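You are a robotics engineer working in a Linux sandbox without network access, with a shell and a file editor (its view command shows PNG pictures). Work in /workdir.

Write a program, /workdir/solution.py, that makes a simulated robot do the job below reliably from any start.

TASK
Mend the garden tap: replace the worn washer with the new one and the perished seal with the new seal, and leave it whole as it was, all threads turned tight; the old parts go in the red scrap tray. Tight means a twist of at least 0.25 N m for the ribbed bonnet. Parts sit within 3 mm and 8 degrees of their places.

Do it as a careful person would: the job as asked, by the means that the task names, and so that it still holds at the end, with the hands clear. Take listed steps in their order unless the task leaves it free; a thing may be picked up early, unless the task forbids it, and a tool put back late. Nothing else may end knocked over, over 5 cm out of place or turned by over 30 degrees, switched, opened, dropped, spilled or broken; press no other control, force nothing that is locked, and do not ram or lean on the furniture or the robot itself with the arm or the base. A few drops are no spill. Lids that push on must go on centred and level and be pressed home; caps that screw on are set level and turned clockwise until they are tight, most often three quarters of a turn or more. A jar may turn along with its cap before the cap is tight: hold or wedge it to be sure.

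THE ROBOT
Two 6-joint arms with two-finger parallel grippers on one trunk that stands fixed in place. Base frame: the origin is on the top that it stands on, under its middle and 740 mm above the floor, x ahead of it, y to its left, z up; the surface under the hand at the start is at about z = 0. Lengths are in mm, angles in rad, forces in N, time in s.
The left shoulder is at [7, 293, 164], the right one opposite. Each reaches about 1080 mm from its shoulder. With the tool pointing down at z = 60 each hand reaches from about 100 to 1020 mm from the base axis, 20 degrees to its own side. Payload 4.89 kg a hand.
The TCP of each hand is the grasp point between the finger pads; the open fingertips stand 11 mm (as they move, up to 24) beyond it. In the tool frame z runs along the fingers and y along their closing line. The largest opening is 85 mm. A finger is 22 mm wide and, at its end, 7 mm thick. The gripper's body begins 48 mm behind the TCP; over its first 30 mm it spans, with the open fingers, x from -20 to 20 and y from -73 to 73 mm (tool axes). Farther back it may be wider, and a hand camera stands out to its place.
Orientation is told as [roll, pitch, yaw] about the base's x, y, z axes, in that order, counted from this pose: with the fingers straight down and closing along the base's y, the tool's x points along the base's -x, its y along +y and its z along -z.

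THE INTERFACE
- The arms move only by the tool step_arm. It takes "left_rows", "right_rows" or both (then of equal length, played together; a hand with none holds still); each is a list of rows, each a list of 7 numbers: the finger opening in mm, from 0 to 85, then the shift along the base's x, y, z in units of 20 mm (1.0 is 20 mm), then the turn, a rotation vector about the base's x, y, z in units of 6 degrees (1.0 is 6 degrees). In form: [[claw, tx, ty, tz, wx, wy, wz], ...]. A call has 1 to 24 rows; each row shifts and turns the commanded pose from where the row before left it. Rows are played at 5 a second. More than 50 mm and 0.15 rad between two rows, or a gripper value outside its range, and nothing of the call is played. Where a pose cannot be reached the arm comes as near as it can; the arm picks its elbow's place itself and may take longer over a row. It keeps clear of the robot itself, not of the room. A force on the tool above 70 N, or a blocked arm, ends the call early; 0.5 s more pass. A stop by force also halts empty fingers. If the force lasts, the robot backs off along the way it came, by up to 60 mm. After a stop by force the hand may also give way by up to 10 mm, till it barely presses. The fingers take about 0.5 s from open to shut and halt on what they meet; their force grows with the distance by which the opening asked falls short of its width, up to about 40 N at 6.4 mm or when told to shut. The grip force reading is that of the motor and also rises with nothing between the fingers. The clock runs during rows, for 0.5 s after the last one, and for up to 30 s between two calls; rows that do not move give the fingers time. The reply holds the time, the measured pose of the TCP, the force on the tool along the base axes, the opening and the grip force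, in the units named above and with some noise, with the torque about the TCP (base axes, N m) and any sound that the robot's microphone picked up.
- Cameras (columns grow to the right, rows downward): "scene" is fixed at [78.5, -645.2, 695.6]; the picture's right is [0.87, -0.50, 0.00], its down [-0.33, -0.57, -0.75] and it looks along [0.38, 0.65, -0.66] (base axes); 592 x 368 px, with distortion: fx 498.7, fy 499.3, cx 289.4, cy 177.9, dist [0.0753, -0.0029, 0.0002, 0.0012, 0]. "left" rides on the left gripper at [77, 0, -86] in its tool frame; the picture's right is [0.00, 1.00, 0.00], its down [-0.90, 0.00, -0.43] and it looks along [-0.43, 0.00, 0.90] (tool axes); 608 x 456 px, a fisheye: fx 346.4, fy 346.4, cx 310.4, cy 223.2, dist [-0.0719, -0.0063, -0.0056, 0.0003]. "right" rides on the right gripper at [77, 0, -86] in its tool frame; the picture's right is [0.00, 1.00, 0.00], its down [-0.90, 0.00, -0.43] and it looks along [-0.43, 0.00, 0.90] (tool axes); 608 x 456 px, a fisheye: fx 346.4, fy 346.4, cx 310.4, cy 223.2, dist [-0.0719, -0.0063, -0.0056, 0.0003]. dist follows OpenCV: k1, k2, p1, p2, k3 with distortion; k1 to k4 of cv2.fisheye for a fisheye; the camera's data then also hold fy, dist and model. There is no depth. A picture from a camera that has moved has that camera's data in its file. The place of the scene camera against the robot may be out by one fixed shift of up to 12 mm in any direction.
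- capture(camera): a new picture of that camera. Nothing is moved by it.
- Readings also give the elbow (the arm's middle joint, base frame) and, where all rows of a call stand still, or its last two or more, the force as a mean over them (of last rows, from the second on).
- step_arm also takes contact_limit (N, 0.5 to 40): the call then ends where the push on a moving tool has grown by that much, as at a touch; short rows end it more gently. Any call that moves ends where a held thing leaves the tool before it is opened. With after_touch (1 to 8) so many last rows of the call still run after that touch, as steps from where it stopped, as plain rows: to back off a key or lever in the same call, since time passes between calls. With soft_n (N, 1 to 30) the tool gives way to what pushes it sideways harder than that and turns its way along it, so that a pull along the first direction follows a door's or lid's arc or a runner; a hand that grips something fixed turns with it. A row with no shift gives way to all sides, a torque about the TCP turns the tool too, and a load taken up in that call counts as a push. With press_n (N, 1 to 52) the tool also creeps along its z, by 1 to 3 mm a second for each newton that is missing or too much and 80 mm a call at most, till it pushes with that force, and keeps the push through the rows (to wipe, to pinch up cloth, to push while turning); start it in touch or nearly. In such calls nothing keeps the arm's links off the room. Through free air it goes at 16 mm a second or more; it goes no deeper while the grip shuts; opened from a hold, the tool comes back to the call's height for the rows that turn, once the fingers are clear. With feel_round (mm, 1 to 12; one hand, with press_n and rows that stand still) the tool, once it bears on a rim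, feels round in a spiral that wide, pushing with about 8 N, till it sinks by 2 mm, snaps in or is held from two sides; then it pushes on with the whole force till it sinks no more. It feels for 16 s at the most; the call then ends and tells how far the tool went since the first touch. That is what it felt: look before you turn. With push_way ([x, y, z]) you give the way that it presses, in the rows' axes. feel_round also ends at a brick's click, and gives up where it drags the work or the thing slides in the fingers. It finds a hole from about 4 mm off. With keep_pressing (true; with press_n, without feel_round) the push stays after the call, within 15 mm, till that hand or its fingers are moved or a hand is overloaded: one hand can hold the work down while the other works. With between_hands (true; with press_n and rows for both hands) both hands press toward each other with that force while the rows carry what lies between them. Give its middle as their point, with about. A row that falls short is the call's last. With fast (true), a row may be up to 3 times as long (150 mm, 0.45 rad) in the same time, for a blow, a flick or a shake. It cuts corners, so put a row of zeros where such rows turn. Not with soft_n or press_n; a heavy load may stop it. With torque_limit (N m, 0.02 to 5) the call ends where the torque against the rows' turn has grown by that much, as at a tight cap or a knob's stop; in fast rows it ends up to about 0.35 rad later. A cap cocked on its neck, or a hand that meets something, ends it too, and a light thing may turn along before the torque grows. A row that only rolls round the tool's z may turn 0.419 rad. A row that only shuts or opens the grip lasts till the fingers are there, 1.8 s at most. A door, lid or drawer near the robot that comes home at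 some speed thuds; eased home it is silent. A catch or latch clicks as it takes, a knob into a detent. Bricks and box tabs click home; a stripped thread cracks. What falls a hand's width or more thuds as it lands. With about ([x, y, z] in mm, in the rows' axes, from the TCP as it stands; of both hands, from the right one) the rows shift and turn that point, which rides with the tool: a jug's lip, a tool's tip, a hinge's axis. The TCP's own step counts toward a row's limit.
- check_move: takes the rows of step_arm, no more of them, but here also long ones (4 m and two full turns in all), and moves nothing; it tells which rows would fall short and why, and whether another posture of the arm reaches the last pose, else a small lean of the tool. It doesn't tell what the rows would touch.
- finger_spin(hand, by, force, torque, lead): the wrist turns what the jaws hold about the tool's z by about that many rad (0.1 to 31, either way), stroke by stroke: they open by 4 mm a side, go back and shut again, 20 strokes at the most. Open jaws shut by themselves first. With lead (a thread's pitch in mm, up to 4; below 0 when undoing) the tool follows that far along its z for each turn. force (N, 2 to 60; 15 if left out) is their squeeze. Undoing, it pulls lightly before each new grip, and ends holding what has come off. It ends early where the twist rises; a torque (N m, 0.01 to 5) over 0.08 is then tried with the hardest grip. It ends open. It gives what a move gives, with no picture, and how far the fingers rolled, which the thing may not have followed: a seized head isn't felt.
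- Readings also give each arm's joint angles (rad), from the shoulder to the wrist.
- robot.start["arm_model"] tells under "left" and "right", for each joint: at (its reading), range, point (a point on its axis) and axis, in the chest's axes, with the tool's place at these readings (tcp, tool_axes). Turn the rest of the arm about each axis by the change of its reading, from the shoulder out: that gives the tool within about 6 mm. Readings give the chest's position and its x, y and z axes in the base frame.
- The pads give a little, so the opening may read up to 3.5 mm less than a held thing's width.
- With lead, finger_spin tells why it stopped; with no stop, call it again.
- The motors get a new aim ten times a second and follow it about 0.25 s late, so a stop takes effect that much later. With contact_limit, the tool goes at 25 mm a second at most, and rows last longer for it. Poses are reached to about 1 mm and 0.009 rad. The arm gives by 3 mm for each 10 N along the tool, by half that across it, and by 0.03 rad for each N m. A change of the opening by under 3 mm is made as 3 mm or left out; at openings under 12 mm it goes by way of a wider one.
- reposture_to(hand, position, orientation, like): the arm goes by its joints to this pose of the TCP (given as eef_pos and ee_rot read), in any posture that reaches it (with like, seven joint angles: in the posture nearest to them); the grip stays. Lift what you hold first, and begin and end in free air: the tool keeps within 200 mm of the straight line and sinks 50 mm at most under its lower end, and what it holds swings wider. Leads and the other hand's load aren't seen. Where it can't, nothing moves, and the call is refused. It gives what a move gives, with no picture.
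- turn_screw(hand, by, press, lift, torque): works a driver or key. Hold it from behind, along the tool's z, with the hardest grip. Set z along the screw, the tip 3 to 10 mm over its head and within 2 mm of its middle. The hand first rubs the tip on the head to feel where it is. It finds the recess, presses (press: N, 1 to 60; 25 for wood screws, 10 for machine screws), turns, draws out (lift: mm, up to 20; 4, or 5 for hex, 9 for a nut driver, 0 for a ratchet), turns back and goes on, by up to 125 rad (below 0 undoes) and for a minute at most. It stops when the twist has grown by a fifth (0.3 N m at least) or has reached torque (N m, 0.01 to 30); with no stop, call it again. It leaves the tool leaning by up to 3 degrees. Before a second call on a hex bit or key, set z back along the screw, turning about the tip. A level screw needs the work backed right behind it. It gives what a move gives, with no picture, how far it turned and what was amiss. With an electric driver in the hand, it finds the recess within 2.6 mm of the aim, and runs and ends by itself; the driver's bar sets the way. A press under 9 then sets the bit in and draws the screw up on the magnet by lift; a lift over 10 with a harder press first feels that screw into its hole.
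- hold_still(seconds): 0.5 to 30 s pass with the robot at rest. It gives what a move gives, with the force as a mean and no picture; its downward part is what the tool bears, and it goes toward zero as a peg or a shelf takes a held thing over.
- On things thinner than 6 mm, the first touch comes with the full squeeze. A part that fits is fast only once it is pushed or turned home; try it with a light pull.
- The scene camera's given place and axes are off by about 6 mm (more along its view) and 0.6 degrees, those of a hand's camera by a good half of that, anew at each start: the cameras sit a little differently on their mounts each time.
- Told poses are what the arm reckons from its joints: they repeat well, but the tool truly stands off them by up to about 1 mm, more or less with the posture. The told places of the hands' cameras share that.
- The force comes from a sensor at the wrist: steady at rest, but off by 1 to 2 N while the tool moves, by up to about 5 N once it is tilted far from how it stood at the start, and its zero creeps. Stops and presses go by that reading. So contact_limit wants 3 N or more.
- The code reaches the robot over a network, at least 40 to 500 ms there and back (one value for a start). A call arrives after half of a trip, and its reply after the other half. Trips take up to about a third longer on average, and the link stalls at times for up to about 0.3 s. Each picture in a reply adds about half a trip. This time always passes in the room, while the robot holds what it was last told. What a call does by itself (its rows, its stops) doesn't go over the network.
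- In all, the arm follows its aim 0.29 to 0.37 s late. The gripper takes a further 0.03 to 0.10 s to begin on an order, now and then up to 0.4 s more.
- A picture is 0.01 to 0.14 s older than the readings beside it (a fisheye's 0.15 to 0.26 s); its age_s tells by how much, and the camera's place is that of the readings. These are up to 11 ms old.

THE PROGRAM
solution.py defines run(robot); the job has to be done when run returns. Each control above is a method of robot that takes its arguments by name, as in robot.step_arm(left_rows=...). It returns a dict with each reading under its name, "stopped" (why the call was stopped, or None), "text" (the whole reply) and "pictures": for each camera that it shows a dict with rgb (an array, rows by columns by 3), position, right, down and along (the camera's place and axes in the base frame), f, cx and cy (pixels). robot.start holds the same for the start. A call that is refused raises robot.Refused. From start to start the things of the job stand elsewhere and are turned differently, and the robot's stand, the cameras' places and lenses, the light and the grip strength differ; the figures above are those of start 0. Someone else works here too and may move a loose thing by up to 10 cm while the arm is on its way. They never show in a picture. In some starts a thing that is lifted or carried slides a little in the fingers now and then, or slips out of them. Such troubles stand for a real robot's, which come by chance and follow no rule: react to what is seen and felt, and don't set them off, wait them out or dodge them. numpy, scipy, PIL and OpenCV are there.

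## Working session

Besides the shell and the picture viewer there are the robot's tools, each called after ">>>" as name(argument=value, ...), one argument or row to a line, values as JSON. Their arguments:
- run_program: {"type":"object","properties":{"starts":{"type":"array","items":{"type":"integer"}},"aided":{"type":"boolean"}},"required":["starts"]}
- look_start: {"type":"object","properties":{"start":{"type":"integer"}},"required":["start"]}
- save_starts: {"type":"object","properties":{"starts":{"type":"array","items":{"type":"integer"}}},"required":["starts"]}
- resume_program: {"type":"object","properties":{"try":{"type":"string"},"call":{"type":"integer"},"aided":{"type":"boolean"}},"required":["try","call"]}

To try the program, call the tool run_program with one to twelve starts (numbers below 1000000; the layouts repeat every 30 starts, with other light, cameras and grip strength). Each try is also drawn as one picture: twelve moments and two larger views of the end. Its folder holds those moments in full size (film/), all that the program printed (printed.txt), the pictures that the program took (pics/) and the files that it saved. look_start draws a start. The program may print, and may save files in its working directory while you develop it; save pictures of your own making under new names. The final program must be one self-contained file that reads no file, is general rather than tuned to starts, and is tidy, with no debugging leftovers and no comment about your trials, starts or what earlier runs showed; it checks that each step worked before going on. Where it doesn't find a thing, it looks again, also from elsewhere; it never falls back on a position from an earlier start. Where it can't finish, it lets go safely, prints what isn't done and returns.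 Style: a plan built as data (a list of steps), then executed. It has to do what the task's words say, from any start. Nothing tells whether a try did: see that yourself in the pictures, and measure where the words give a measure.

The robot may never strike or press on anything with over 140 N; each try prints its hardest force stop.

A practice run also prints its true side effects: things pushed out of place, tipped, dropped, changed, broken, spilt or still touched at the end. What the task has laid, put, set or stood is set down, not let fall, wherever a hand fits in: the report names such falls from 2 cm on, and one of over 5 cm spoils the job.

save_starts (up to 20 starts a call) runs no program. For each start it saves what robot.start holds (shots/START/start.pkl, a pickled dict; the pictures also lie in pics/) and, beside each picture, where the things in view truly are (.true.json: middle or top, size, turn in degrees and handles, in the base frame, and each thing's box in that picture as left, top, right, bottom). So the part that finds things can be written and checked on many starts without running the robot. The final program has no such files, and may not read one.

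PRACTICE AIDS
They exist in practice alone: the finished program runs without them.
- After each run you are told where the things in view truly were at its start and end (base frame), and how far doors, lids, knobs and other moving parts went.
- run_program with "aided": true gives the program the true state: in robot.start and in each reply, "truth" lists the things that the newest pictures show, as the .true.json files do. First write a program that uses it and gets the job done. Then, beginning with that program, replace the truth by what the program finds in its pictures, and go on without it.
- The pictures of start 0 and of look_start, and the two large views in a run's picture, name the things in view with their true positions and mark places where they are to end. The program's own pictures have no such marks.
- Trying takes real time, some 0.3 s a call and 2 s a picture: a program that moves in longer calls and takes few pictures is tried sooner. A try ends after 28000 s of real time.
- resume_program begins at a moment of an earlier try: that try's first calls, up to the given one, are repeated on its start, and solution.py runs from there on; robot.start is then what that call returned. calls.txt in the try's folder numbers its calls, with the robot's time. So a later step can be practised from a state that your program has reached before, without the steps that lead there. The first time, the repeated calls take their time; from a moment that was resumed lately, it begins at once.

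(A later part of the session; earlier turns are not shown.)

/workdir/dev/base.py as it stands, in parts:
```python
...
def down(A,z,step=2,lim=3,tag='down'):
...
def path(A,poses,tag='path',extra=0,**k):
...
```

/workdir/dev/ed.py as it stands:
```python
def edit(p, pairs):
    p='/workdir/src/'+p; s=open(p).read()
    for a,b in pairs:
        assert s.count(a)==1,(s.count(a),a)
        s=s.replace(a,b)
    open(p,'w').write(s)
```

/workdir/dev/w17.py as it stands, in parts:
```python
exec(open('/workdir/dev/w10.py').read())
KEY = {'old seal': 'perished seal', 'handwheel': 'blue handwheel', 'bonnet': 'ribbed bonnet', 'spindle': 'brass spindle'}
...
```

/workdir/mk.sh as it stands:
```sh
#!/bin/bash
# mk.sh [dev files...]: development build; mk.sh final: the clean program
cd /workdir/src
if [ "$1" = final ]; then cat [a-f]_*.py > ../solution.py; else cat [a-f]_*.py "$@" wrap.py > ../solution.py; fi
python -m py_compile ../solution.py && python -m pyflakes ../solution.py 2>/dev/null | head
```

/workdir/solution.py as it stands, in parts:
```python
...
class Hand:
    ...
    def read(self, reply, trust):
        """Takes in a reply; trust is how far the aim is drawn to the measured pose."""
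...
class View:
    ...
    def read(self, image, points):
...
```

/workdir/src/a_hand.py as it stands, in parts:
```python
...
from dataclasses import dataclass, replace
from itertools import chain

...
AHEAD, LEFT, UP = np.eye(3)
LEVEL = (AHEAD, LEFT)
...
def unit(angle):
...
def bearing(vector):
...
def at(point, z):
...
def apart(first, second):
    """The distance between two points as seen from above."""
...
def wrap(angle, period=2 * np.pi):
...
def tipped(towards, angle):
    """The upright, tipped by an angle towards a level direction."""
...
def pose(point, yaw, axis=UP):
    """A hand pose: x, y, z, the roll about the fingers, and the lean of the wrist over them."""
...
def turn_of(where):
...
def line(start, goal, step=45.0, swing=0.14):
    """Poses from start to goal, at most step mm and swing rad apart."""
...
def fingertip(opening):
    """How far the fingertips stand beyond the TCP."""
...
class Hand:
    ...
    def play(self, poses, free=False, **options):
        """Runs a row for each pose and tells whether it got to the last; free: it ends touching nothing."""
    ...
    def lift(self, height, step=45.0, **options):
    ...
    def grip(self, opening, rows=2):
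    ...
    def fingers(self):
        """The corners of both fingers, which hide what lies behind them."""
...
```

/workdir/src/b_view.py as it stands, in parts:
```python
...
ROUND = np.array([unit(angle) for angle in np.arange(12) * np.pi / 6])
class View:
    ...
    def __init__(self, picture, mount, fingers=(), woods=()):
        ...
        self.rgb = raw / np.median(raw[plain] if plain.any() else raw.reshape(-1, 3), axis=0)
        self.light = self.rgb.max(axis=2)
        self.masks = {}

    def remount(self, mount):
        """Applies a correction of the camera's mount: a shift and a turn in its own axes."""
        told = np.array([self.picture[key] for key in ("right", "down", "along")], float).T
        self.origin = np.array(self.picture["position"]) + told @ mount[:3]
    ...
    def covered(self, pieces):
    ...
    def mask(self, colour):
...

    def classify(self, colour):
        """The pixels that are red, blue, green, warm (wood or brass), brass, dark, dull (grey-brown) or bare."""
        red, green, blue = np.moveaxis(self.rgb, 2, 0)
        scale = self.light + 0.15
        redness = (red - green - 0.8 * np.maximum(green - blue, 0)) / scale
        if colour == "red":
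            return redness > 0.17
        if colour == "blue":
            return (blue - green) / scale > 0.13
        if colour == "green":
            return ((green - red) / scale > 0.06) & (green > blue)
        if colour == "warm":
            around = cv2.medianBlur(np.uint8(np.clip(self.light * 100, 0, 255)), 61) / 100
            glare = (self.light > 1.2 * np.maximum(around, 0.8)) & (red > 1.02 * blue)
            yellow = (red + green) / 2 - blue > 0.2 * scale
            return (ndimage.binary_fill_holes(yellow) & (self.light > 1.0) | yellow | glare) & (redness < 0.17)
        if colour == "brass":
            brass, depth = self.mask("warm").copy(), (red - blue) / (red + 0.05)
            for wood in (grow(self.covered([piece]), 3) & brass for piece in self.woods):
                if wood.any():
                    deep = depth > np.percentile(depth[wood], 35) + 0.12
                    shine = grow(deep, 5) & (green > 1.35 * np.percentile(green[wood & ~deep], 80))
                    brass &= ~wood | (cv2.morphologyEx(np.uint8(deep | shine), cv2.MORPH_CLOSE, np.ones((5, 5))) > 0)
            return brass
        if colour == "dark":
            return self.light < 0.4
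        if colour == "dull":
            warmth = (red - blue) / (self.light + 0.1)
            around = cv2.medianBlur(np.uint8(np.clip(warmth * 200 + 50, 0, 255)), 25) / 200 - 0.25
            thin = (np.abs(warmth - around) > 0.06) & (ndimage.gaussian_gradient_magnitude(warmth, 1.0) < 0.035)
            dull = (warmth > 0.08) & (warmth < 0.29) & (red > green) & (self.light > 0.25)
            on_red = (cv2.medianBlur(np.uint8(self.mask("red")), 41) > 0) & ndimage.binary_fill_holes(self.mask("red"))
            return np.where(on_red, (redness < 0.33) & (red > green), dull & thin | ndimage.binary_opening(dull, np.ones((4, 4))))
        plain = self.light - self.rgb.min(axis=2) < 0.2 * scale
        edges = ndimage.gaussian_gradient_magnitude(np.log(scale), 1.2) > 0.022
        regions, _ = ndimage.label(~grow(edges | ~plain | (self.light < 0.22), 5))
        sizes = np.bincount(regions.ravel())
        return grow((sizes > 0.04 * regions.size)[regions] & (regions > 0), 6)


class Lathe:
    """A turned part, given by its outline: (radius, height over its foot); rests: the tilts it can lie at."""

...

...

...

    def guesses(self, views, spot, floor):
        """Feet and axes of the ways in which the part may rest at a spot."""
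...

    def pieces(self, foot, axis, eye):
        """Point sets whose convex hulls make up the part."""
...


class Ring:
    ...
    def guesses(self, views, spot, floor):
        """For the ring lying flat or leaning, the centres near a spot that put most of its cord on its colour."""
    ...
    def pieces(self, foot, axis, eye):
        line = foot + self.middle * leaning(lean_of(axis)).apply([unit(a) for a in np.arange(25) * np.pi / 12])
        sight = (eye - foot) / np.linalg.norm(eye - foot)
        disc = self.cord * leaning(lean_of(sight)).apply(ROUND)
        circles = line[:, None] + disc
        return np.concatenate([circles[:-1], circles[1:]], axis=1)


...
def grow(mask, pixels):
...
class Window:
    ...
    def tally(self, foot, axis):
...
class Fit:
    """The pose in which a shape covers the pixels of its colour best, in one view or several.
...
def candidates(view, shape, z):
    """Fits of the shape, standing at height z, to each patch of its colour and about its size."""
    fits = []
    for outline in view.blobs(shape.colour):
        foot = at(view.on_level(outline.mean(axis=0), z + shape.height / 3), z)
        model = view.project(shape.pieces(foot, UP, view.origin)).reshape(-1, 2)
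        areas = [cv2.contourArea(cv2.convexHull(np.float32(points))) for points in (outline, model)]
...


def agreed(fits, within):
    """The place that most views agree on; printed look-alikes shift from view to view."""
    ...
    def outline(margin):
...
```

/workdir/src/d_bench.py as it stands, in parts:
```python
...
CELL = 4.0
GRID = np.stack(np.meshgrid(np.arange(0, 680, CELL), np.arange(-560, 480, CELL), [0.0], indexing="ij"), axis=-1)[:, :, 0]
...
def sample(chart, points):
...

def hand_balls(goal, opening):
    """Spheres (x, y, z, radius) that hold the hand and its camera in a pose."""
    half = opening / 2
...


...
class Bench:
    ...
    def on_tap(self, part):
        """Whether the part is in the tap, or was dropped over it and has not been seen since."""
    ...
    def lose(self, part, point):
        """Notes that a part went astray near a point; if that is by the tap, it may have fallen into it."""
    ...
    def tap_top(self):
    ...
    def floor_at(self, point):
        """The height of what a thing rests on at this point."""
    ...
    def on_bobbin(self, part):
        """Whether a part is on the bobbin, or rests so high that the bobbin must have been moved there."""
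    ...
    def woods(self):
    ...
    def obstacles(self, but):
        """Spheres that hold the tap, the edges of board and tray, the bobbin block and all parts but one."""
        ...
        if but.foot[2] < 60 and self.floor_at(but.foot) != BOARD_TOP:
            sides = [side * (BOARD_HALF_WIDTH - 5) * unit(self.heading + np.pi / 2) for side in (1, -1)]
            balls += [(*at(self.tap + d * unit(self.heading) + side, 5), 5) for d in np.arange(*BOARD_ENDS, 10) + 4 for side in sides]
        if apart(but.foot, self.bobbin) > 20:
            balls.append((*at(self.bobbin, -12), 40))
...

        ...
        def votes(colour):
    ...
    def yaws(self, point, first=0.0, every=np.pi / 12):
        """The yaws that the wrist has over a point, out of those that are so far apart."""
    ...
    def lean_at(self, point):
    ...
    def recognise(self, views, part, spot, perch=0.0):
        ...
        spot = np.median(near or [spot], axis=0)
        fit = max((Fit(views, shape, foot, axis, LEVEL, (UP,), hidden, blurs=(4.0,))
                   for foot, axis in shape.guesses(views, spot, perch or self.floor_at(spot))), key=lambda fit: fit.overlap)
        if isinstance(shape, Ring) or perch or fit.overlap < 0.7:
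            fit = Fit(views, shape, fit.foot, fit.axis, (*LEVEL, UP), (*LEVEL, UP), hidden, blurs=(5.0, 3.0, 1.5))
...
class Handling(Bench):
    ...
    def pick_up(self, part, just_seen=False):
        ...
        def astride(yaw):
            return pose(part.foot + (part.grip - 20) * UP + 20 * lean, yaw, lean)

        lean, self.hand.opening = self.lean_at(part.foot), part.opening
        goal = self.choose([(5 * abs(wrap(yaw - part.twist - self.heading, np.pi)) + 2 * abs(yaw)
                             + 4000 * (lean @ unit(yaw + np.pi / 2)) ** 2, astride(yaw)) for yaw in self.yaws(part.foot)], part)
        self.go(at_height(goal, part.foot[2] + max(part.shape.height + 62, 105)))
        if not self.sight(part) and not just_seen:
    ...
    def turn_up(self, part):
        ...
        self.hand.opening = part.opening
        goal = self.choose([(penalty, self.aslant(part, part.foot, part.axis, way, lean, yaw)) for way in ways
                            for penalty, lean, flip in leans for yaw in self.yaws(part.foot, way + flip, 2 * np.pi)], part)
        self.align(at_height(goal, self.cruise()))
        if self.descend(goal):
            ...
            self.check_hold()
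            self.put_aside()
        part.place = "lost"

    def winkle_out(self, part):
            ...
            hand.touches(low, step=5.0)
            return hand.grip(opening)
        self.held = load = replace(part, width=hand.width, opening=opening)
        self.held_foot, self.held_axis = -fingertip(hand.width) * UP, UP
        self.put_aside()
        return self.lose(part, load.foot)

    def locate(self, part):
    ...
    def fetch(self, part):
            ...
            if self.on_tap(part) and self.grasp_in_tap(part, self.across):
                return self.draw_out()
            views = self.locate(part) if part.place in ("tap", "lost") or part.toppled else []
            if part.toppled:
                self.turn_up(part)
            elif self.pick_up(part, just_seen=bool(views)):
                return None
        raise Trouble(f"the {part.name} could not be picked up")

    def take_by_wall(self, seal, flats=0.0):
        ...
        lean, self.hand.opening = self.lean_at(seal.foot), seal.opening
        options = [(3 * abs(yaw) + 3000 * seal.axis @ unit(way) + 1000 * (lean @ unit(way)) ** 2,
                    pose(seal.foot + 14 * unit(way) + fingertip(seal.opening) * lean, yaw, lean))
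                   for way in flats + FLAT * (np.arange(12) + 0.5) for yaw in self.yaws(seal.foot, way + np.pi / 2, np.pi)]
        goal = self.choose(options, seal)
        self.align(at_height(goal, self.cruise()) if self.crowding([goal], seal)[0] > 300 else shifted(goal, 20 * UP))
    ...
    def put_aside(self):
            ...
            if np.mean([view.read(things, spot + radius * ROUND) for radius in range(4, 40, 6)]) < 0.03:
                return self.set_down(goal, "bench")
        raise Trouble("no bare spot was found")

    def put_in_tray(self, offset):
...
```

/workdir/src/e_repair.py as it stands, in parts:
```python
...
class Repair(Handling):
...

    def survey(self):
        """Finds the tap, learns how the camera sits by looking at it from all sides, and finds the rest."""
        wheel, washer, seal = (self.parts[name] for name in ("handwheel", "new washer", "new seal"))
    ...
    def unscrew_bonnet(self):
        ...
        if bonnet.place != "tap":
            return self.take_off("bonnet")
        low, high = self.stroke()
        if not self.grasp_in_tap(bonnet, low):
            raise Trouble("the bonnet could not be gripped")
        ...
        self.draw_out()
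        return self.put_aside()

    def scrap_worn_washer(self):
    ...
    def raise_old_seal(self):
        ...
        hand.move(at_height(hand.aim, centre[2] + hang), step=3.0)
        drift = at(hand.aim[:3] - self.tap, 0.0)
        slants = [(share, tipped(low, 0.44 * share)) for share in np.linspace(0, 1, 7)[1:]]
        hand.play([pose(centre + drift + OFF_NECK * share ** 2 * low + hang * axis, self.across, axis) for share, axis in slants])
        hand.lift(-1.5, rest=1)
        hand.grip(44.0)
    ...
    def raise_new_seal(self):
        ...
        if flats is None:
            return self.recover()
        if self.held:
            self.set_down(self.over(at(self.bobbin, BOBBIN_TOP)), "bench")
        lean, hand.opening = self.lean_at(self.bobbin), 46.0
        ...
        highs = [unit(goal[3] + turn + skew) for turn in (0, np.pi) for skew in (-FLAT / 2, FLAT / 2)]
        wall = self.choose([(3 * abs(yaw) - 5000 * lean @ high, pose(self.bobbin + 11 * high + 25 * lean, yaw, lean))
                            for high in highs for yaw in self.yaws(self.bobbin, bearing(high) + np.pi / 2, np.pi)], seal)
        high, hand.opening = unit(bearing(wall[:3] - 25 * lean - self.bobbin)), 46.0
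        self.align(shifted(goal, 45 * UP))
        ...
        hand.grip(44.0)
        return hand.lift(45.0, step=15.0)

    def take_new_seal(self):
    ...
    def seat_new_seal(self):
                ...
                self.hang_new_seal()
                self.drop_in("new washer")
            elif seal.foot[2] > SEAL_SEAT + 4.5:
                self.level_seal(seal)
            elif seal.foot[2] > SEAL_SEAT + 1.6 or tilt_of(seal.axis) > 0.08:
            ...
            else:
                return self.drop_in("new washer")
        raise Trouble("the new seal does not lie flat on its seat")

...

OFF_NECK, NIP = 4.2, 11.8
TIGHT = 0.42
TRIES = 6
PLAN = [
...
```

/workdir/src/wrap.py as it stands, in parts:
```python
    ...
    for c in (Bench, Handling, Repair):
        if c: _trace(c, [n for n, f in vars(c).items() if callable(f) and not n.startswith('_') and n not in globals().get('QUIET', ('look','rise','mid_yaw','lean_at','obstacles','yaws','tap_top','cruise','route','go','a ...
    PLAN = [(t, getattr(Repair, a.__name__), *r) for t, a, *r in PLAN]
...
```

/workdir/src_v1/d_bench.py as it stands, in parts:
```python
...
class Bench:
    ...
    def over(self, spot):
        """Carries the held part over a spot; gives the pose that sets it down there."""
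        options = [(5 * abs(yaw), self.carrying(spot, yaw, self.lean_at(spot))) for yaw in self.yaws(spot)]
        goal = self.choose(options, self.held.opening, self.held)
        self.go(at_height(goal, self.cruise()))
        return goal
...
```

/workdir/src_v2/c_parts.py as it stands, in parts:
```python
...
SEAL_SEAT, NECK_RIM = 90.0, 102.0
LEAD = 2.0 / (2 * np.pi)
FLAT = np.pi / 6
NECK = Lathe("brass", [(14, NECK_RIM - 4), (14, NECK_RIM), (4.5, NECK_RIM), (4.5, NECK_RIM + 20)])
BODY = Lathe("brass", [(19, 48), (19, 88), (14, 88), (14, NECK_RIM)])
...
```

```bash
cd /workdir; cat runs/064_start290/printed.txt; grep -E '^(>|<)|AT' runs/064_start290/log.txt | grep -v choose | cut -c1-140 | head -40; echo; cat runs/065_start294/printed.txt; grep -E '^(>|<)|AT' runs/065_start294/log.txt | grep -v choose | cut -c1-140 | head -60
```

```text
> unscrew_bonnet [] 
> take_off ['bonnet'] 
> fetch ['bonnet'] 
> grasp_in_tap ['bonnet', -1.57] 
< grasp_in_tap False
> locate ['bonnet'] 
> search ['bonnet'] 
> study ['bonnet', [268.6, -49.79, 99.9]] 
> recognise [['View', 'View', 'View'], 'bonnet', [268.6, -49.79, 99.9], 0.0] 
> recognise [['View', 'View', 'View'], 'bonnet', [268.6, -49.79, 99.9], 102.0] 
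< recognise ('FIT', [276.99, -47.07, 138.27], [0.73, 0.53, 0.43], 64.24, 0.97, 0.88, 0.93)
< study ['View', 'View', 'View']
   AT bonnet bench [290.48 -37.29 146.31] tilt 64 way 36 [sc 0.97 al 0.88 seen 0.93 ov 0.89]
< search ['View', 'View', 'View']
> winkle_out ['bonnet'] 
> put_aside [] 
> set_down [[368.0, -16.0, 22.8, -0.52, 0.0, 0.0], 'bench'] 
> release ['bench'] 
> search ['bonnet'] 
> study ['bonnet', [368.08, -16.69, 0.0]] 
> recognise [['View', 'View', 'View'], 'bonnet', [368.08, -16.69, 0.0], 0.0] 
< recognise ('FIT', [358.19, -12.81, 18.3], [0.87, -0.5, 0.0], 90.0, 0.99, 1.0, 1.0)
< study ['View', 'View', 'View']
   AT bonnet bench [374.26 -21.98  18.3 ] tilt 90 way -30 [sc 0.99 al 1.00 seen 1.00 ov 0.91]
< search ['View', 'View', 'View']
< locate ['View', 'View', 'View']
> turn_up ['bonnet'] 
> grasp ['bonnet'] 
< grasp True
> put_aside [] 
> set_down [[376.05, -2.07, 36.3, -2.09, 0.0, -0.0], 'bench'] 
> release ['bench'] 
> locate ['bonnet'] 
> search ['bonnet'] 
> study ['bonnet', [367.49, -16.26, 18.3]] 
> recognise [['View', 'View', 'View'], 'bonnet', [367.49, -16.26, 18.3], 0.0] 
< recognise ('FIT', [367.53, -16.6, 18.3], [0.52, 0.85, 0.0], 90.0, 0.99, 1.0, 0.99)
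< study ['View', 'View', 'View']
   AT bonnet bench [377.15  -0.8   18.3 ] tilt 90 way 59 [sc 0.99 al 1.00 seen 0.99 ov 0.91]
< search ['View', 'View', 'View']

> unscrew_bonnet [] 
> take_off ['bonnet'] 
> search ['bonnet'] 
> study ['bonnet', [308.6, -21.3, 0.0]] 
> recognise [['View', 'View', 'View'], 'bonnet', [308.6, -21.3, 0.0], 0.0] 
< study []
   AT bonnet lost [308.6 -21.3  18.5] tilt 0 way 0 
> study ['bonnet', [245.19, -54.74, 0.0]] 
> recognise [['View', 'View', 'View'], 'bonnet', [245.19, -54.74, 0.0], 0.0] 
< study []
   AT bonnet lost [308.6 -21.3  18.5] tilt 0 way 0 [sc 0.95 al 0.74 seen 0.86 ov 0.76]
> study ['bonnet', [264.24, -37.53, 0.0]] 
> recognise [['View', 'View', 'View'], 'bonnet', [264.24, -37.53, 0.0], 0.0] 
< recognise ('FIT', [246.23, -52.01, 47.0], [0.0, 0.0, -1.0], 180.0, 0.94, 0.88, 0.91)
< study ['View', 'View', 'View']
   AT bonnet bench [246.23 -52.01  28.5 ] tilt 180 way 0 [sc 0.94 al 0.88 seen 0.91 ov 0.79]
< search ['View', 'View', 'View']
STATE after take_off call 37
STATE after unscrew_bonnet call 37
```

```bash
cd /workdir; ./mk.sh final; wc solution.py; awk 'length>125 {c++} length>130 {d++} END {print c, d}' solution.py; awk 'length>125 {print FNR": "length}' solution.py | tr '\n' ' '; python - <<'EOF'
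import ast,re,collections
src=open('/workdir/solution.py').read(); t=ast.parse(src)
names=set()
for n in ast.walk(t):
    if isinstance(n,(ast.FunctionDef,ast.ClassDef)): names.add(n.name)
    if isinstance(n,ast.Name) and isinstance(n.ctx,ast.Store): names.add(n.id)
    if isinstance(n,ast.Attribute) and isinstance(n.ctx,ast.Store): names.add(n.attr)
    if isinstance(n,ast.arg): names.add(n.arg)
print([n for n in names if len(re.findall(r'\b'+n+r'\b',src))<2])
for f in ast.walk(t):
    if isinstance(f,ast.FunctionDef):
        st={n.id for n in ast.walk(f) if isinstance(n,ast.Name) and isinstance(n.ctx,ast.Store)}|{a.arg for a in f.args.args}
        ld={n.id for n in ast.walk(f) if isinstance(n,ast.Name) and isinstance(n.ctx,ast.Load)}
        u=st-ld-{'_','self'}
        if u: print(f.name,u)
EOF
```

```text
 1659  9751 83026 solution.py
19 4
246: 129 295: 130 431: 127 602: 131 649: 127 692: 133 696: 134 753: 130 851: 128 1004: 128 1024: 127 1124: 128 1135: 128 1164: 132 1241: 130 1318: 130 1373: 130 1432: 129 1469: 129 ['__post_init__']
guesses {'views'}
pieces {'eye'}
```

```bash
cd /workdir; awk 'length>120 {print FILENAME":"FNR": "$0}' src/[a-e]_*.py | sed 's/  */ /g' | cut -c1-175
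```

```text
src/a_hand.py:93: turn = max(100 * (turn_of(end + span / 100) * turn_of(end).inv()).magnitude() for end in (start, start + span / 2, goal))
src/a_hand.py:182: corners = np.array([(x, y, z) for x in (-11.5, 11.5) for y in (inner - 0.5, inner + 9) for z in (-tip - 0.5, 30)])
src/b_view.py:60: return np.median(self.read(self.light, middle + 2 * ROUND)) < 0.6 * np.median(self.read(self.light, middle + 12 * ROUND))
src/b_view.py:109: return np.where(on_red, (redness < 0.33) & (red > green), dull & thin | ndimage.binary_opening(dull, np.ones((4, 4))))
src/b_view.py:184: depth = ndimage.distance_transform_edt(cv2.fillPoly(np.zeros(outline.max(axis=0)[::-1] + 2, np.uint8), [outline], 1))
src/b_view.py:245: inside, shown, coloured, band, clear, both, either = sum((w.tally(self.foot, self.axis) for w in windows), np.zeros(7))
src/b_view.py:310: return np.array([(a, b) for a in along for b in across[[0, -1]]] + [(a, b) for a in along[[0, -1]] for b in across])
src/d_bench.py:6: GRID = np.stack(np.meshgrid(np.arange(0, 680, CELL), np.arange(-560, 480, CELL), [0.0], indexing="ij"), axis=-1)[:, :, 0]
src/d_bench.py:21: finger = [(0, half + 4, 10 - fingertip(opening), 10), (0, half + 7, 5, 13), (0, half + 18, 30, 15), (0, half / 2 + 36, 60, 19)]
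src/d_bench.py:68: return max(NECK_RIM + 6, *[part.foot[2] + part.shape.height for part in self.parts.values() if self.on_tap(part)], 0.0)
src/d_bench.py:111: rim = [(a, b) for a in np.linspace(-64, 64, 14) for b in (-44, 44)] + [(a, b) for a in (-64, 64) for b in range(-40, 41, 10)]
src/d_bench.py:115: balls += [(*at(self.tap + d * unit(self.heading) + side, 5), 5) for d in np.arange(*BOARD_ENDS, 10) + 4 for side in sides]
src/d_bench.py:120: balls += [(*(part.foot + part.axis * up), part.shape.radius) for up in np.arange(5, part.shape.height, 15)]
src/d_bench.py:129: leaflet = ndimage.binary_opening(votes("bare") <= lit / 2, np.ones((11, 11))) & (GRID[..., 0] > self.tap[0] + 70)
src/d_bench.py:172: return sum(apart(goal, other) < 25 and np.diag((turn_of(goal).inv() * turn_of(other)).as_matrix())[1:] ** 2 @ [1, 1] > 1.8
src/d_bench.py:178: costs = [penalty + 2500 * self.balks(goals[0]) + sum(next(crowding) for _ in goals) for penalty, *goals in options]
src/d_bench.py:270: goals = np.array([pose(at(spot, 0.0) + height * lean / lean[2], yaw, lean) for yaw in self.yaws(spot, every=np.pi / 3)])
src/d_bench.py:301: near = [min(self.strays(view, part, perch), key=lambda stray: apart(stray, spot), default=None) for view in views]
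src/d_bench.py:307: for foot, axis in shape.guesses(views, spot, perch or self.floor_at(spot))), key=lambda fit: fit.overlap)
src/d_bench.py:423: + 4000 * (lean @ unit(yaw + np.pi / 2)) ** 2, astride(yaw)) for yaw in self.yaws(part.foot)], part)
src/d_bench.py:443: """Grips a toppled part aslant, so that leaning the hand back stands it up; or carries it to where that can be done."""
src/d_bench.py:450: for penalty, lean, flip in leans for yaw in self.yaws(part.foot, way + flip, 2 * np.pi)], part)
src/d_bench.py:495: stuck = sum(apart(goal, part.foot) < 70 for goal in self.balked) > 1 and (part.toppled or not self.on_bobbin(part))
src/d_bench.py:523: for way in flats + FLAT * (np.arange(12) + 0.5) for yaw in self.yaws(seal.foot, way + np.pi / 2, np.pi)]
src/d_bench.py:543: cost = away(self.tap) + lack(self.free, 52) + lack(self.room, 80) + lack(away(self.base), 290) + lack(GRID[..., 0], 120)
src/d_bench.py:554: goal = self.choose([(5 * abs(yaw), self.carrying(spot, yaw, self.lean_at(spot))) for yaw in self.yaws(spot)], self.held)
src/d_bench.py:583: options = [(penalty + 15 * rank, *goals) for rank, spot in enumerate(spots) for penalty, *goals in self.ways_down(spot)]
src/e_repair.py:49: feet = [agreed([fit for view in views for fit in candidates(view, shape, z) if sample(self.room, fit.foot)[0] > 0], 6)
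src/e_repair.py:115: """Looks from two sides whether the seal is round the neck, and notes how; one caught beside it is taken down."""
src/e_repair.py:126: fits.append(Fit(views, seal.shape, foot, axis, (*LEVEL, UP), LEVEL, NECK.pieces(self.tap, UP, None), (5.0, 2.5, 1.5)))
src/e_repair.py:181: hand.play([pose(centre + drift + OFF_NECK * share ** 2 * low + hang * axis, self.across, axis) for share, axis in slants])
src/e_repair.py:191: goal = pose(at(self.tap - NIP * low + 2.2 * side, NECK_RIM) - 11 * edge + fingertip(44.0) * axis, self.home, axis)
src/e_repair.py:240: goal = self.choose([(5 * abs(yaw) + 4000 * (lean @ unit(yaw + np.pi / 2)) ** 2, pose(self.bobbin + 17 * lean, yaw, lean))
src/e_repair.py:245: for high in highs for yaw in self.yaws(self.bobbin, bearing(high) + np.pi / 2, np.pi)], seal)
src/e_repair.py:277: fit = Fit([self.look()], self.held.shape, *self.in_hand(), hand.turn.as_matrix().T[:2], LEVEL, blurs=(6.0, 3.0, 1.5))
src/e_repair.py:279: best, (self.held_foot, self.held_axis) = fit.merit, hand.turn.inv().apply([fit.foot - hand.point, fit.axis])
```

```bash
cd /workdir; rm -rf src_v3; cp -r src src_v3; cat > /tmp/e2.py <<'EOF'
import sys; sys.path.insert(0,'/workdir/dev')
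from ed import edit
edit('a_hand.py', [
('''    turn = max(100 * (turn_of(end + span / 100) * turn_of(end).inv()).magnitude() for end in (start, start + span / 2, goal))
''','''    turn = max(100 * (turn_of(where + span / 100) * turn_of(where).inv()).magnitude()
               for where in (start, start + span / 2, goal))
'''),
('''        corners = np.array([(x, y, z) for x in (-11.5, 11.5) for y in (inner - 0.5, inner + 9) for z in (-tip - 0.5, 30)])
''','''        corners = np.array(list(product((-11.5, 11.5), (inner - 0.5, inner + 9), (-tip - 0.5, 30))))
'''),
('from itertools import chain','from itertools import chain, product'),
])
edit('b_view.py', [
('''        return np.median(self.read(self.light, middle + 2 * ROUND)) < 0.6 * np.median(self.read(self.light, middle + 12 * ROUND))
''','''        inner, outer = (np.median(self.read(self.light, middle + radius * ROUND)) for radius in (2, 12))
        return inner < 0.6 * outer
'''),
('''    depth = ndimage.distance_transform_edt(cv2.fillPoly(np.zeros(outline.max(axis=0)[::-1] + 2, np.uint8), [outline], 1))
''','''    inside = cv2.fillPoly(np.zeros(outline.max(axis=0)[::-1] + 2, np.uint8), [outline], 1)
    depth = ndimage.distance_transform_edt(inside)
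'''),
('''        inside, shown, coloured, band, clear, both, either = sum((w.tally(self.foot, self.axis) for w in windows), np.zeros(7))
''','''        tallies = [window.tally(self.foot, self.axis) for window in windows]
        inside, shown, coloured, band, clear, both, either = sum(tallies, np.zeros(7))
'''),
('''        return np.array([(a, b) for a in along for b in across[[0, -1]]] + [(a, b) for a in along[[0, -1]] for b in across])
''','''        return np.array([*product(along, across[[0, -1]]), *product(along[[0, -1]], across)])
'''),
])
s=open('/workdir/src/b_view.py').read()
a=s.index('    def classify(self, colour):'); b=s.index('class Lathe:')
s=s[:a]+'''    def classify(self, colour):
        """The pixels that are red, blue, green, dark, warm, brass, dull or bare."""
        red, green, blue = np.moveaxis(self.rgb, 2, 0)
        if colour == "red":
            return self.redness > 0.17
        if colour == "blue":
            return (blue - green) / self.scale > 0.13
        if colour == "green":
            return ((green - red) / self.scale > 0.06) & (green > blue)
        if colour == "dark":
            return self.light < 0.4
        if colour == "bare":
            return self.bare()
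        return {"warm": self.warm, "brass": self.brass, "dull": self.dull}[colour](red, green, blue)

    def warm(self, red, green, blue):
        """Wood or brass."""
        around = cv2.medianBlur(np.uint8(np.clip(self.light * 100, 0, 255)), 61) / 100
        glare = (self.light > 1.2 * np.maximum(around, 0.8)) & (red > 1.02 * blue)
        yellow = (red + green) / 2 - blue > 0.2 * self.scale
        return (ndimage.binary_fill_holes(yellow) & (self.light > 1.0) | yellow | glare) & (self.redness < 0.17)

    def brass(self, red, green, blue):
        """Whatever is warm; in front of wood, only what is of a deeper colour than that, or shines."""
        brass, depth = self.mask("warm").copy(), (red - blue) / (red + 0.05)
        for wood in (grow(self.covered([piece]), 3) & brass for piece in self.woods):
            if wood.any():
                deep = depth > np.percentile(depth[wood], 35) + 0.12
                shine = grow(deep, 5) & (green > 1.35 * np.percentile(green[wood & ~deep], 80))
                brass &= ~wood | (cv2.morphologyEx(np.uint8(deep | shine), cv2.MORPH_CLOSE, np.ones((5, 5))) > 0)
        return brass

    def dull(self, red, green, blue):
        """The grey-brown of perished rubber."""
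        warmth = (red - blue) / (self.light + 0.1)
        around = cv2.medianBlur(np.uint8(np.clip(warmth * 200 + 50, 0, 255)), 25) / 200 - 0.25
        thin = (np.abs(warmth - around) > 0.06) & (ndimage.gaussian_gradient_magnitude(warmth, 1.0) < 0.035)
        dull = (warmth > 0.08) & (warmth < 0.29) & (red > green) & (self.light > 0.25)
        dull = dull & thin | ndimage.binary_opening(dull, np.ones((4, 4)))
        on_red = (cv2.medianBlur(np.uint8(self.mask("red")), 41) > 0) & ndimage.binary_fill_holes(self.mask("red"))
        return np.where(on_red, (self.redness < 0.33) & (red > green), dull)

    def bare(self):
        """Wide stretches without colour or edges: the bench itself."""
        plain = self.light - self.rgb.min(axis=2) < 0.2 * self.scale
        edges = ndimage.gaussian_gradient_magnitude(np.log(self.scale), 1.2) > 0.022
        regions, _ = ndimage.label(~grow(edges | ~plain | (self.light < 0.22), 5))
        sizes = np.bincount(regions.ravel())
        return grow((sizes > 0.04 * regions.size)[regions] & (regions > 0), 6)


'''+s[b:]
s=s.replace('''        self.light = self.rgb.max(axis=2)
        self.masks = {}
''','''        self.light = self.rgb.max(axis=2)
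        self.scale = self.light + 0.15
        red, green, blue = np.moveaxis(self.rgb, 2, 0)
        self.redness = (red - green - 0.8 * np.maximum(green - blue, 0)) / self.scale
        self.masks = {}
''')
s=s.replace('''        line = foot + self.middle * leaning''','''        cord = foot + self.middle * leaning''').replace('circles = line[:, None] + disc','circles = cord[:, None] + disc')
open('/workdir/src/b_view.py','w').write(s)
edit('c_parts.py', [
('''LEAD = 2.0 / (2 * np.pi)
FLAT = np.pi / 6
''','''LEAD = 2.0 / (2 * np.pi)   # the bonnet's travel for each rad
TIGHT = 0.42               # the twist (N m) that the bonnet is tightened to
FLAT = np.pi / 6           # the angle between two flats of the bobbin
OFF_NECK = 4.2             # how far the old seal is drawn aside as it is tipped on the neck
NIP = 11.8                 # how far from the tap's axis it is then nipped
'''),
])
edit('d_bench.py', [
('''GRID = np.stack(np.meshgrid(np.arange(0, 680, CELL), np.arange(-560, 480, CELL), [0.0], indexing="ij"), axis=-1)[:, :, 0]
''','''GRID = np.moveaxis(np.mgrid[0:680:CELL, -560:480:CELL, 0:1][..., 0], 0, -1)
'''),
('''    finger = [(0, half + 4, 10 - fingertip(opening), 10), (0, half + 7, 5, 13), (0, half + 18, 30, 15), (0, half / 2 + 36, 60, 19)]
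''','''    finger = [(0, half + 4, 10 - fingertip(opening), 10), (0, half + 7, 5, 13),
              (0, half + 18, 30, 15), (0, half / 2 + 36, 60, 19)]
'''),
('''        return max(NECK_RIM + 6, *[part.foot[2] + part.shape.height for part in self.parts.values() if self.on_tap(part)], 0.0)
''','''        tops = [part.foot[2] + part.shape.height for part in self.parts.values() if self.on_tap(part)]
        return max(tops + [NECK_RIM + 6])
'''),
('''        rim = [(a, b) for a in np.linspace(-64, 64, 14) for b in (-44, 44)] + [(a, b) for a in (-64, 64) for b in range(-40, 41, 10)]
''','''        rim = [*product(np.linspace(-64, 64, 14), (-44, 44)), *product((-64, 64), range(-40, 41, 10))]
'''),
('''            sides = [side * (BOARD_HALF_WIDTH - 5) * unit(self.heading + np.pi / 2) for side in (1, -1)]
            balls += [(*at(self.tap + d * unit(self.heading) + side, 5), 5) for d in np.arange(*BOARD_ENDS, 10) + 4 for side in sides]
''','''            along, across = unit(self.heading), (BOARD_HALF_WIDTH - 5) * unit(self.heading + np.pi / 2)
            edges = product(np.arange(*BOARD_ENDS, 10) + 4, (1, -1))
            balls += [(*at(self.tap + a * along + b * across, 5), 5) for a, b in edges]
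'''),
('''                balls += [(*(part.foot + part.axis * up), part.shape.radius) for up in np.arange(5, part.shape.height, 15)]
''','''                heights = np.arange(5, part.shape.height, 15)
                balls += [(*(part.foot + part.axis * height), part.shape.radius) for height in heights]
'''),
('''        leaflet = ndimage.binary_opening(votes("bare") <= lit / 2, np.ones((11, 11))) & (GRID[..., 0] > self.tap[0] + 70)
''','''        behind = GRID[..., 0] > self.tap[0] + 70
        leaflet = ndimage.binary_opening(votes("bare") <= lit / 2, np.ones((11, 11))) & behind
'''),
('''        return sum(apart(goal, other) < 25 and np.diag((turn_of(goal).inv() * turn_of(other)).as_matrix())[1:] ** 2 @ [1, 1] > 1.8
                   for other in self.balked)
''','''        turns = [(turn_of(goal).inv() * turn_of(other)).as_matrix() for other in self.balked if apart(goal, other) < 25]
        return sum(turn[1, 1] ** 2 + turn[2, 2] ** 2 > 1.8 for turn in turns)
'''),
('''        costs = [penalty + 2500 * self.balks(goals[0]) + sum(next(crowding) for _ in goals) for penalty, *goals in options]
''','''        costs = [penalty + 2500 * self.balks(goals[0]) + sum(next(crowding) for _ in goals)
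                 for penalty, *goals in options]
'''),
('''        goals = np.array([pose(at(spot, 0.0) + height * lean / lean[2], yaw, lean) for yaw in self.yaws(spot, every=np.pi / 3)])
''','''        point = at(spot, 0.0) + height * lean / lean[2]
        goals = np.array([pose(point, yaw, lean) for yaw in self.yaws(spot, every=np.pi / 3)])
'''),
('''        near = [min(self.strays(view, part, perch), key=lambda stray: apart(stray, spot), default=None) for view in views]
        near = [stray for stray in near if stray is not None and apart(stray, spot) < 45]
''','''        strays = filter(None, (self.strays(view, part, perch) for view in views))
        near = [min(spots, key=lambda stray: apart(stray, spot)) for spots in strays]
        near = [stray for stray in near if apart(stray, spot) < 45]
'''),
('''        fit = max((Fit(views, shape, foot, axis, LEVEL, (UP,), hidden, blurs=(4.0,))
                   for foot, axis in shape.guesses(views, spot, perch or self.floor_at(spot))), key=lambda fit: fit.overlap)
''','''        guesses = shape.guesses(views, spot, perch or self.floor_at(spot))
        fits = [Fit(views, shape, foot, axis, LEVEL, (UP,), hidden, blurs=(4.0,)) for foot, axis in guesses]
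        fit = max(fits, key=lambda fit: fit.overlap)
'''),
('''        goal = self.choose([(5 * abs(wrap(yaw - part.twist - self.heading, np.pi)) + 2 * abs(yaw)
                             + 4000 * (lean @ unit(yaw + np.pi / 2)) ** 2, astride(yaw)) for yaw in self.yaws(part.foot)], part)
''','''        goal = self.choose([(penalty(yaw), astride(yaw)) for yaw in self.yaws(part.foot)], part)
'''),
('''            return pose(part.foot + (part.grip - 20) * UP + 20 * lean, yaw, lean)

''','''            return pose(part.foot + (part.grip - 20) * UP + 20 * lean, yaw, lean)

        def penalty(yaw):
            return 5 * abs(wrap(yaw - part.twist - self.heading, np.pi)) + 2 * abs(yaw) + 4000 * sideways(lean, yaw)

'''),
('''def hand_balls(goal, opening):
''','''def sideways(lean, yaw):
    """How much a hand leans along the line on which its fingers close."""
    return (lean @ unit(yaw + np.pi / 2)) ** 2


def hand_balls(goal, opening):
'''),
('''        """Grips a toppled part aslant, so that leaning the hand back stands it up; or carries it to where that can be done."""
''','''        """Grips a toppled part aslant, so that leaning back stands it up; or carries it to where that can be done."""
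'''),
('''        goal = self.choose([(penalty, self.aslant(part, part.foot, part.axis, way, lean, yaw)) for way in ways
                            for penalty, lean, flip in leans for yaw in self.yaws(part.foot, way + flip, 2 * np.pi)], part)
''','''        options = [(penalty, self.aslant(part, part.foot, part.axis, way, lean, yaw)) for way in ways
                   for penalty, lean, flip in leans for yaw in self.yaws(part.foot, way + flip, 2 * np.pi)]
        goal = self.choose(options, part)
'''),
('''        stuck = sum(apart(goal, part.foot) < 70 for goal in self.balked) > 1 and (part.toppled or not self.on_bobbin(part))
''','''        failures = sum(apart(goal, part.foot) < 70 for goal in self.balked)
        stuck = failures > 1 and (part.toppled or not self.on_bobbin(part))
'''),
('''        options = [(3 * abs(yaw) + 3000 * seal.axis @ unit(way) + 1000 * (lean @ unit(way)) ** 2,
                    pose(seal.foot + 14 * unit(way) + fingertip(seal.opening) * lean, yaw, lean))
                   for way in flats + FLAT * (np.arange(12) + 0.5) for yaw in self.yaws(seal.foot, way + np.pi / 2, np.pi)]
''','''        ways = flats + FLAT * (np.arange(12) + 0.5)
        options = [(3 * abs(yaw) + 3000 * seal.axis @ unit(way) + 1000 * sideways(lean, yaw),
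                    pose(seal.foot + 14 * unit(way) + fingertip(seal.opening) * lean, yaw, lean))
                   for way in ways for yaw in self.yaws(seal.foot, way + np.pi / 2, np.pi)]
'''),
('''        cost = away(self.tap) + lack(self.free, 52) + lack(self.room, 80) + lack(away(self.base), 290) + lack(GRID[..., 0], 120)
''','''        cost = away(self.tap) + lack(self.free, 52) + lack(self.room, 80)
        cost += lack(away(self.base), 290) + lack(GRID[..., 0], 120)
'''),
('''        goal = self.choose([(5 * abs(yaw), self.carrying(spot, yaw, self.lean_at(spot))) for yaw in self.yaws(spot)], self.held)
''','''        options = [(5 * abs(yaw), self.carrying(spot, yaw, self.lean_at(spot))) for yaw in self.yaws(spot)]
        goal = self.choose(options, self.held)
'''),
('''            options = [(penalty + 15 * rank, *goals) for rank, spot in enumerate(spots) for penalty, *goals in self.ways_down(spot)]
''','''            options = [(penalty + 15 * rank, *goals) for rank, spot in enumerate(spots)
                       for penalty, *goals in self.ways_down(spot)]
'''),
('''            return hand.grip(opening)
''','''            hand.grip(opening)
            return
'''),
('''        return self.lose(part, load.foot)
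''','''        self.lose(part, load.foot)
'''),
('''                return self.draw_out()
''','''                self.draw_out()
                return
'''),
('''            elif self.pick_up(part, just_seen=bool(views)):
                return None
''','''            elif self.pick_up(part, just_seen=bool(views)):
                return
'''),
('''                return self.set_down(goal, "bench")
''','''                self.set_down(goal, "bench")
                return
'''),
])
edit('e_repair.py', [
('''            feet = [agreed([fit for view in views for fit in candidates(view, shape, z) if sample(self.room, fit.foot)[0] > 0], 6)
                    for shape, z in [(washer.shape, 0.0), (seal.shape, BOBBIN_SEAT)]]
''','''            feet = [self.standing(views, washer.shape, 0.0), self.standing(views, seal.shape, BOBBIN_SEAT)]
'''),
('''    def survey(self):
''','''    def standing(self, views, shape, z):
        """Where the views agree that a shape stands at height z, clear of the tall things; or None."""
        fits = [fit for view in views for fit in candidates(view, shape, z)]
        return agreed([fit for fit in fits if sample(self.room, fit.foot)[0] > 0], 6)

    def survey(self):
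'''),
('''        """Looks from two sides whether the seal is round the neck, and notes how; one caught beside it is taken down."""
''','''        """Looks whether the seal is round the neck, and notes how; one that is caught beside it is taken down."""
'''),
('''        fits = []
        for foot, axis in guesses:
            fits.append(Fit(views, seal.shape, foot, axis, (*LEVEL, UP), LEVEL, NECK.pieces(self.tap, UP, None), (5.0, 2.5, 1.5)))
''','''        fits, neck = [], NECK.pieces(self.tap, UP, None)
        for foot, axis in guesses:
            fits.append(Fit(views, seal.shape, foot, axis, (*LEVEL, UP), LEVEL, neck, blurs=(5.0, 2.5, 1.5)))
'''),
('''        drift = at(hand.aim[:3] - self.tap, 0.0)
        slants = [(share, tipped(low, 0.44 * share)) for share in np.linspace(0, 1, 7)[1:]]
        hand.play([pose(centre + drift + OFF_NECK * share ** 2 * low + hang * axis, self.across, axis) for share, axis in slants])
''','''        centre = at(hand.aim, centre[2])
        slants = [(OFF_NECK * share ** 2, tipped(low, 0.44 * share)) for share in np.linspace(0, 1, 7)[1:]]
        hand.play([pose(centre + aside * low + hang * axis, self.across, axis) for aside, axis in slants])
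'''),
('''        goal = pose(at(self.tap - NIP * low + 2.2 * side, NECK_RIM) - 11 * edge + fingertip(44.0) * axis, self.home, axis)
''','''        corner = at(self.tap - NIP * low + 2.2 * side, NECK_RIM)
        goal = pose(corner - 11 * edge + fingertip(44.0) * axis, self.home, axis)
'''),
('''        goal = self.choose([(5 * abs(yaw) + 4000 * (lean @ unit(yaw + np.pi / 2)) ** 2, pose(self.bobbin + 17 * lean, yaw, lean))
''','''        goal = self.choose([(5 * abs(yaw) + 4000 * sideways(lean, yaw), pose(self.bobbin + 17 * lean, yaw, lean))
'''),
('''        wall = self.choose([(3 * abs(yaw) - 5000 * lean @ high, pose(self.bobbin + 11 * high + 25 * lean, yaw, lean))
                            for high in highs for yaw in self.yaws(self.bobbin, bearing(high) + np.pi / 2, np.pi)], seal)
''','''        walls = [(3 * abs(yaw) - 5000 * lean @ high, pose(self.bobbin + 11 * high + 25 * lean, yaw, lean))
                 for high in highs for yaw in self.yaws(self.bobbin, bearing(high) + np.pi / 2, np.pi)]
        wall = self.choose(walls, seal)
'''),
('''            fit = Fit([self.look()], self.held.shape, *self.in_hand(), hand.turn.as_matrix().T[:2], LEVEL, blurs=(6.0, 3.0, 1.5))
            if fit.merit > best:
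                best, (self.held_foot, self.held_axis) = fit.merit, hand.turn.inv().apply([fit.foot - hand.point, fit.axis])
''','''            shifts = hand.turn.apply(LEVEL)
            fit = Fit([self.look()], self.held.shape, *self.in_hand(), shifts, LEVEL, blurs=(6.0, 3.0, 1.5))
            if fit.merit > best:
                best = fit.merit
                self.held_foot, self.held_axis = hand.turn.inv().apply([fit.foot - hand.point, fit.axis])
'''),
('''            return self.take_off("bonnet")
''','''            self.take_off("bonnet")
            return
'''),
('''        return self.put_aside()
''','''        self.put_aside()
'''),
('''            return self.recover()
''','''            self.recover()
            return
'''),
('''        return hand.lift(45.0, step=15.0)
''','''        hand.lift(45.0, step=15.0)
'''),
('''                return self.drop_in("new washer")
''','''                self.drop_in("new washer")
                return
'''),
('''OFF_NECK, NIP = 4.2, 11.8
TIGHT = 0.42
''',''),
])
EOF
python /tmp/e2.py; awk 'length>120 {print FILENAME":"FNR": "$0}' src/[a-e]_*.py; sed -i "s/'on_bobbin'))/'on_bobbin','standing'))/" src/wrap.py
python - <<'EOF'
import glob,pickle,numpy as np
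def load(d):
    g={}
    for f in sorted(glob.glob(f'/workdir/{d}/[a-e]_*.py')): exec(compile(open(f).read(),f,'exec'),g)
    return g
A,B=load('src_v3'),load('src')
print(np.array_equal(A['GRID'],B['GRID']),B['GRID'].dtype,B['GRID'].shape)
st=pickle.load(open(sorted(glob.glob('/workdir/runs/063_start281/state*.pkl'))[4],'rb'))
out=[]
for g in (A,B):
    job=g['Repair'].__new__(g['Repair']); job.parts=g['tap_parts'](); s=dict(st)
    for n,x in s.pop('parts').items(): vars(job.parts[n]).update({k:x[k] for k in ('foot','axis','place')})
    s['room']=np.float64(s['room']); s['free']=np.float64(s['free']); s['held']=None; vars(job).update(s)
    r=pickle.load(open('/workdir/runs/063_start281/p020.pkl','rb'))
    h=g['Hand'].__new__(g['Hand']); h.width=r['width']; h.point=np.array(r['pos']); h.turn=g['Rotation'].from_euler('xyz',r['rot'])
    v=g['View'](r['pic'],job.mount,h.fingers(),job.woods())
    job.balked=[np.array([200,0,20,.3,0,0.]),np.array([205,0,20,3.3,0.1,0.])]
    out.append([v.mask(c) for c in 'red blue green dark warm brass dull bare'.split()]+[np.array(h.fingers()),job.obstacles(job.parts['new washer']),np.array(list(job.free_spots(5))),job.tap_top(),job.balks(np.array([200,0,20,.2,0,0.])),g['board_heading']([v],job.tap,(-76,132),40)])
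print([bool(np.allclose(a,b)) for a,b in zip(*out)])
EOF
```

```text
True float64 (170, 260, 3)
[True, True, True, True, True, True, True, True, True, True, True, True, True, True]
```

```bash
cd /workdir; ./mk.sh
```

```text
(no output)
```

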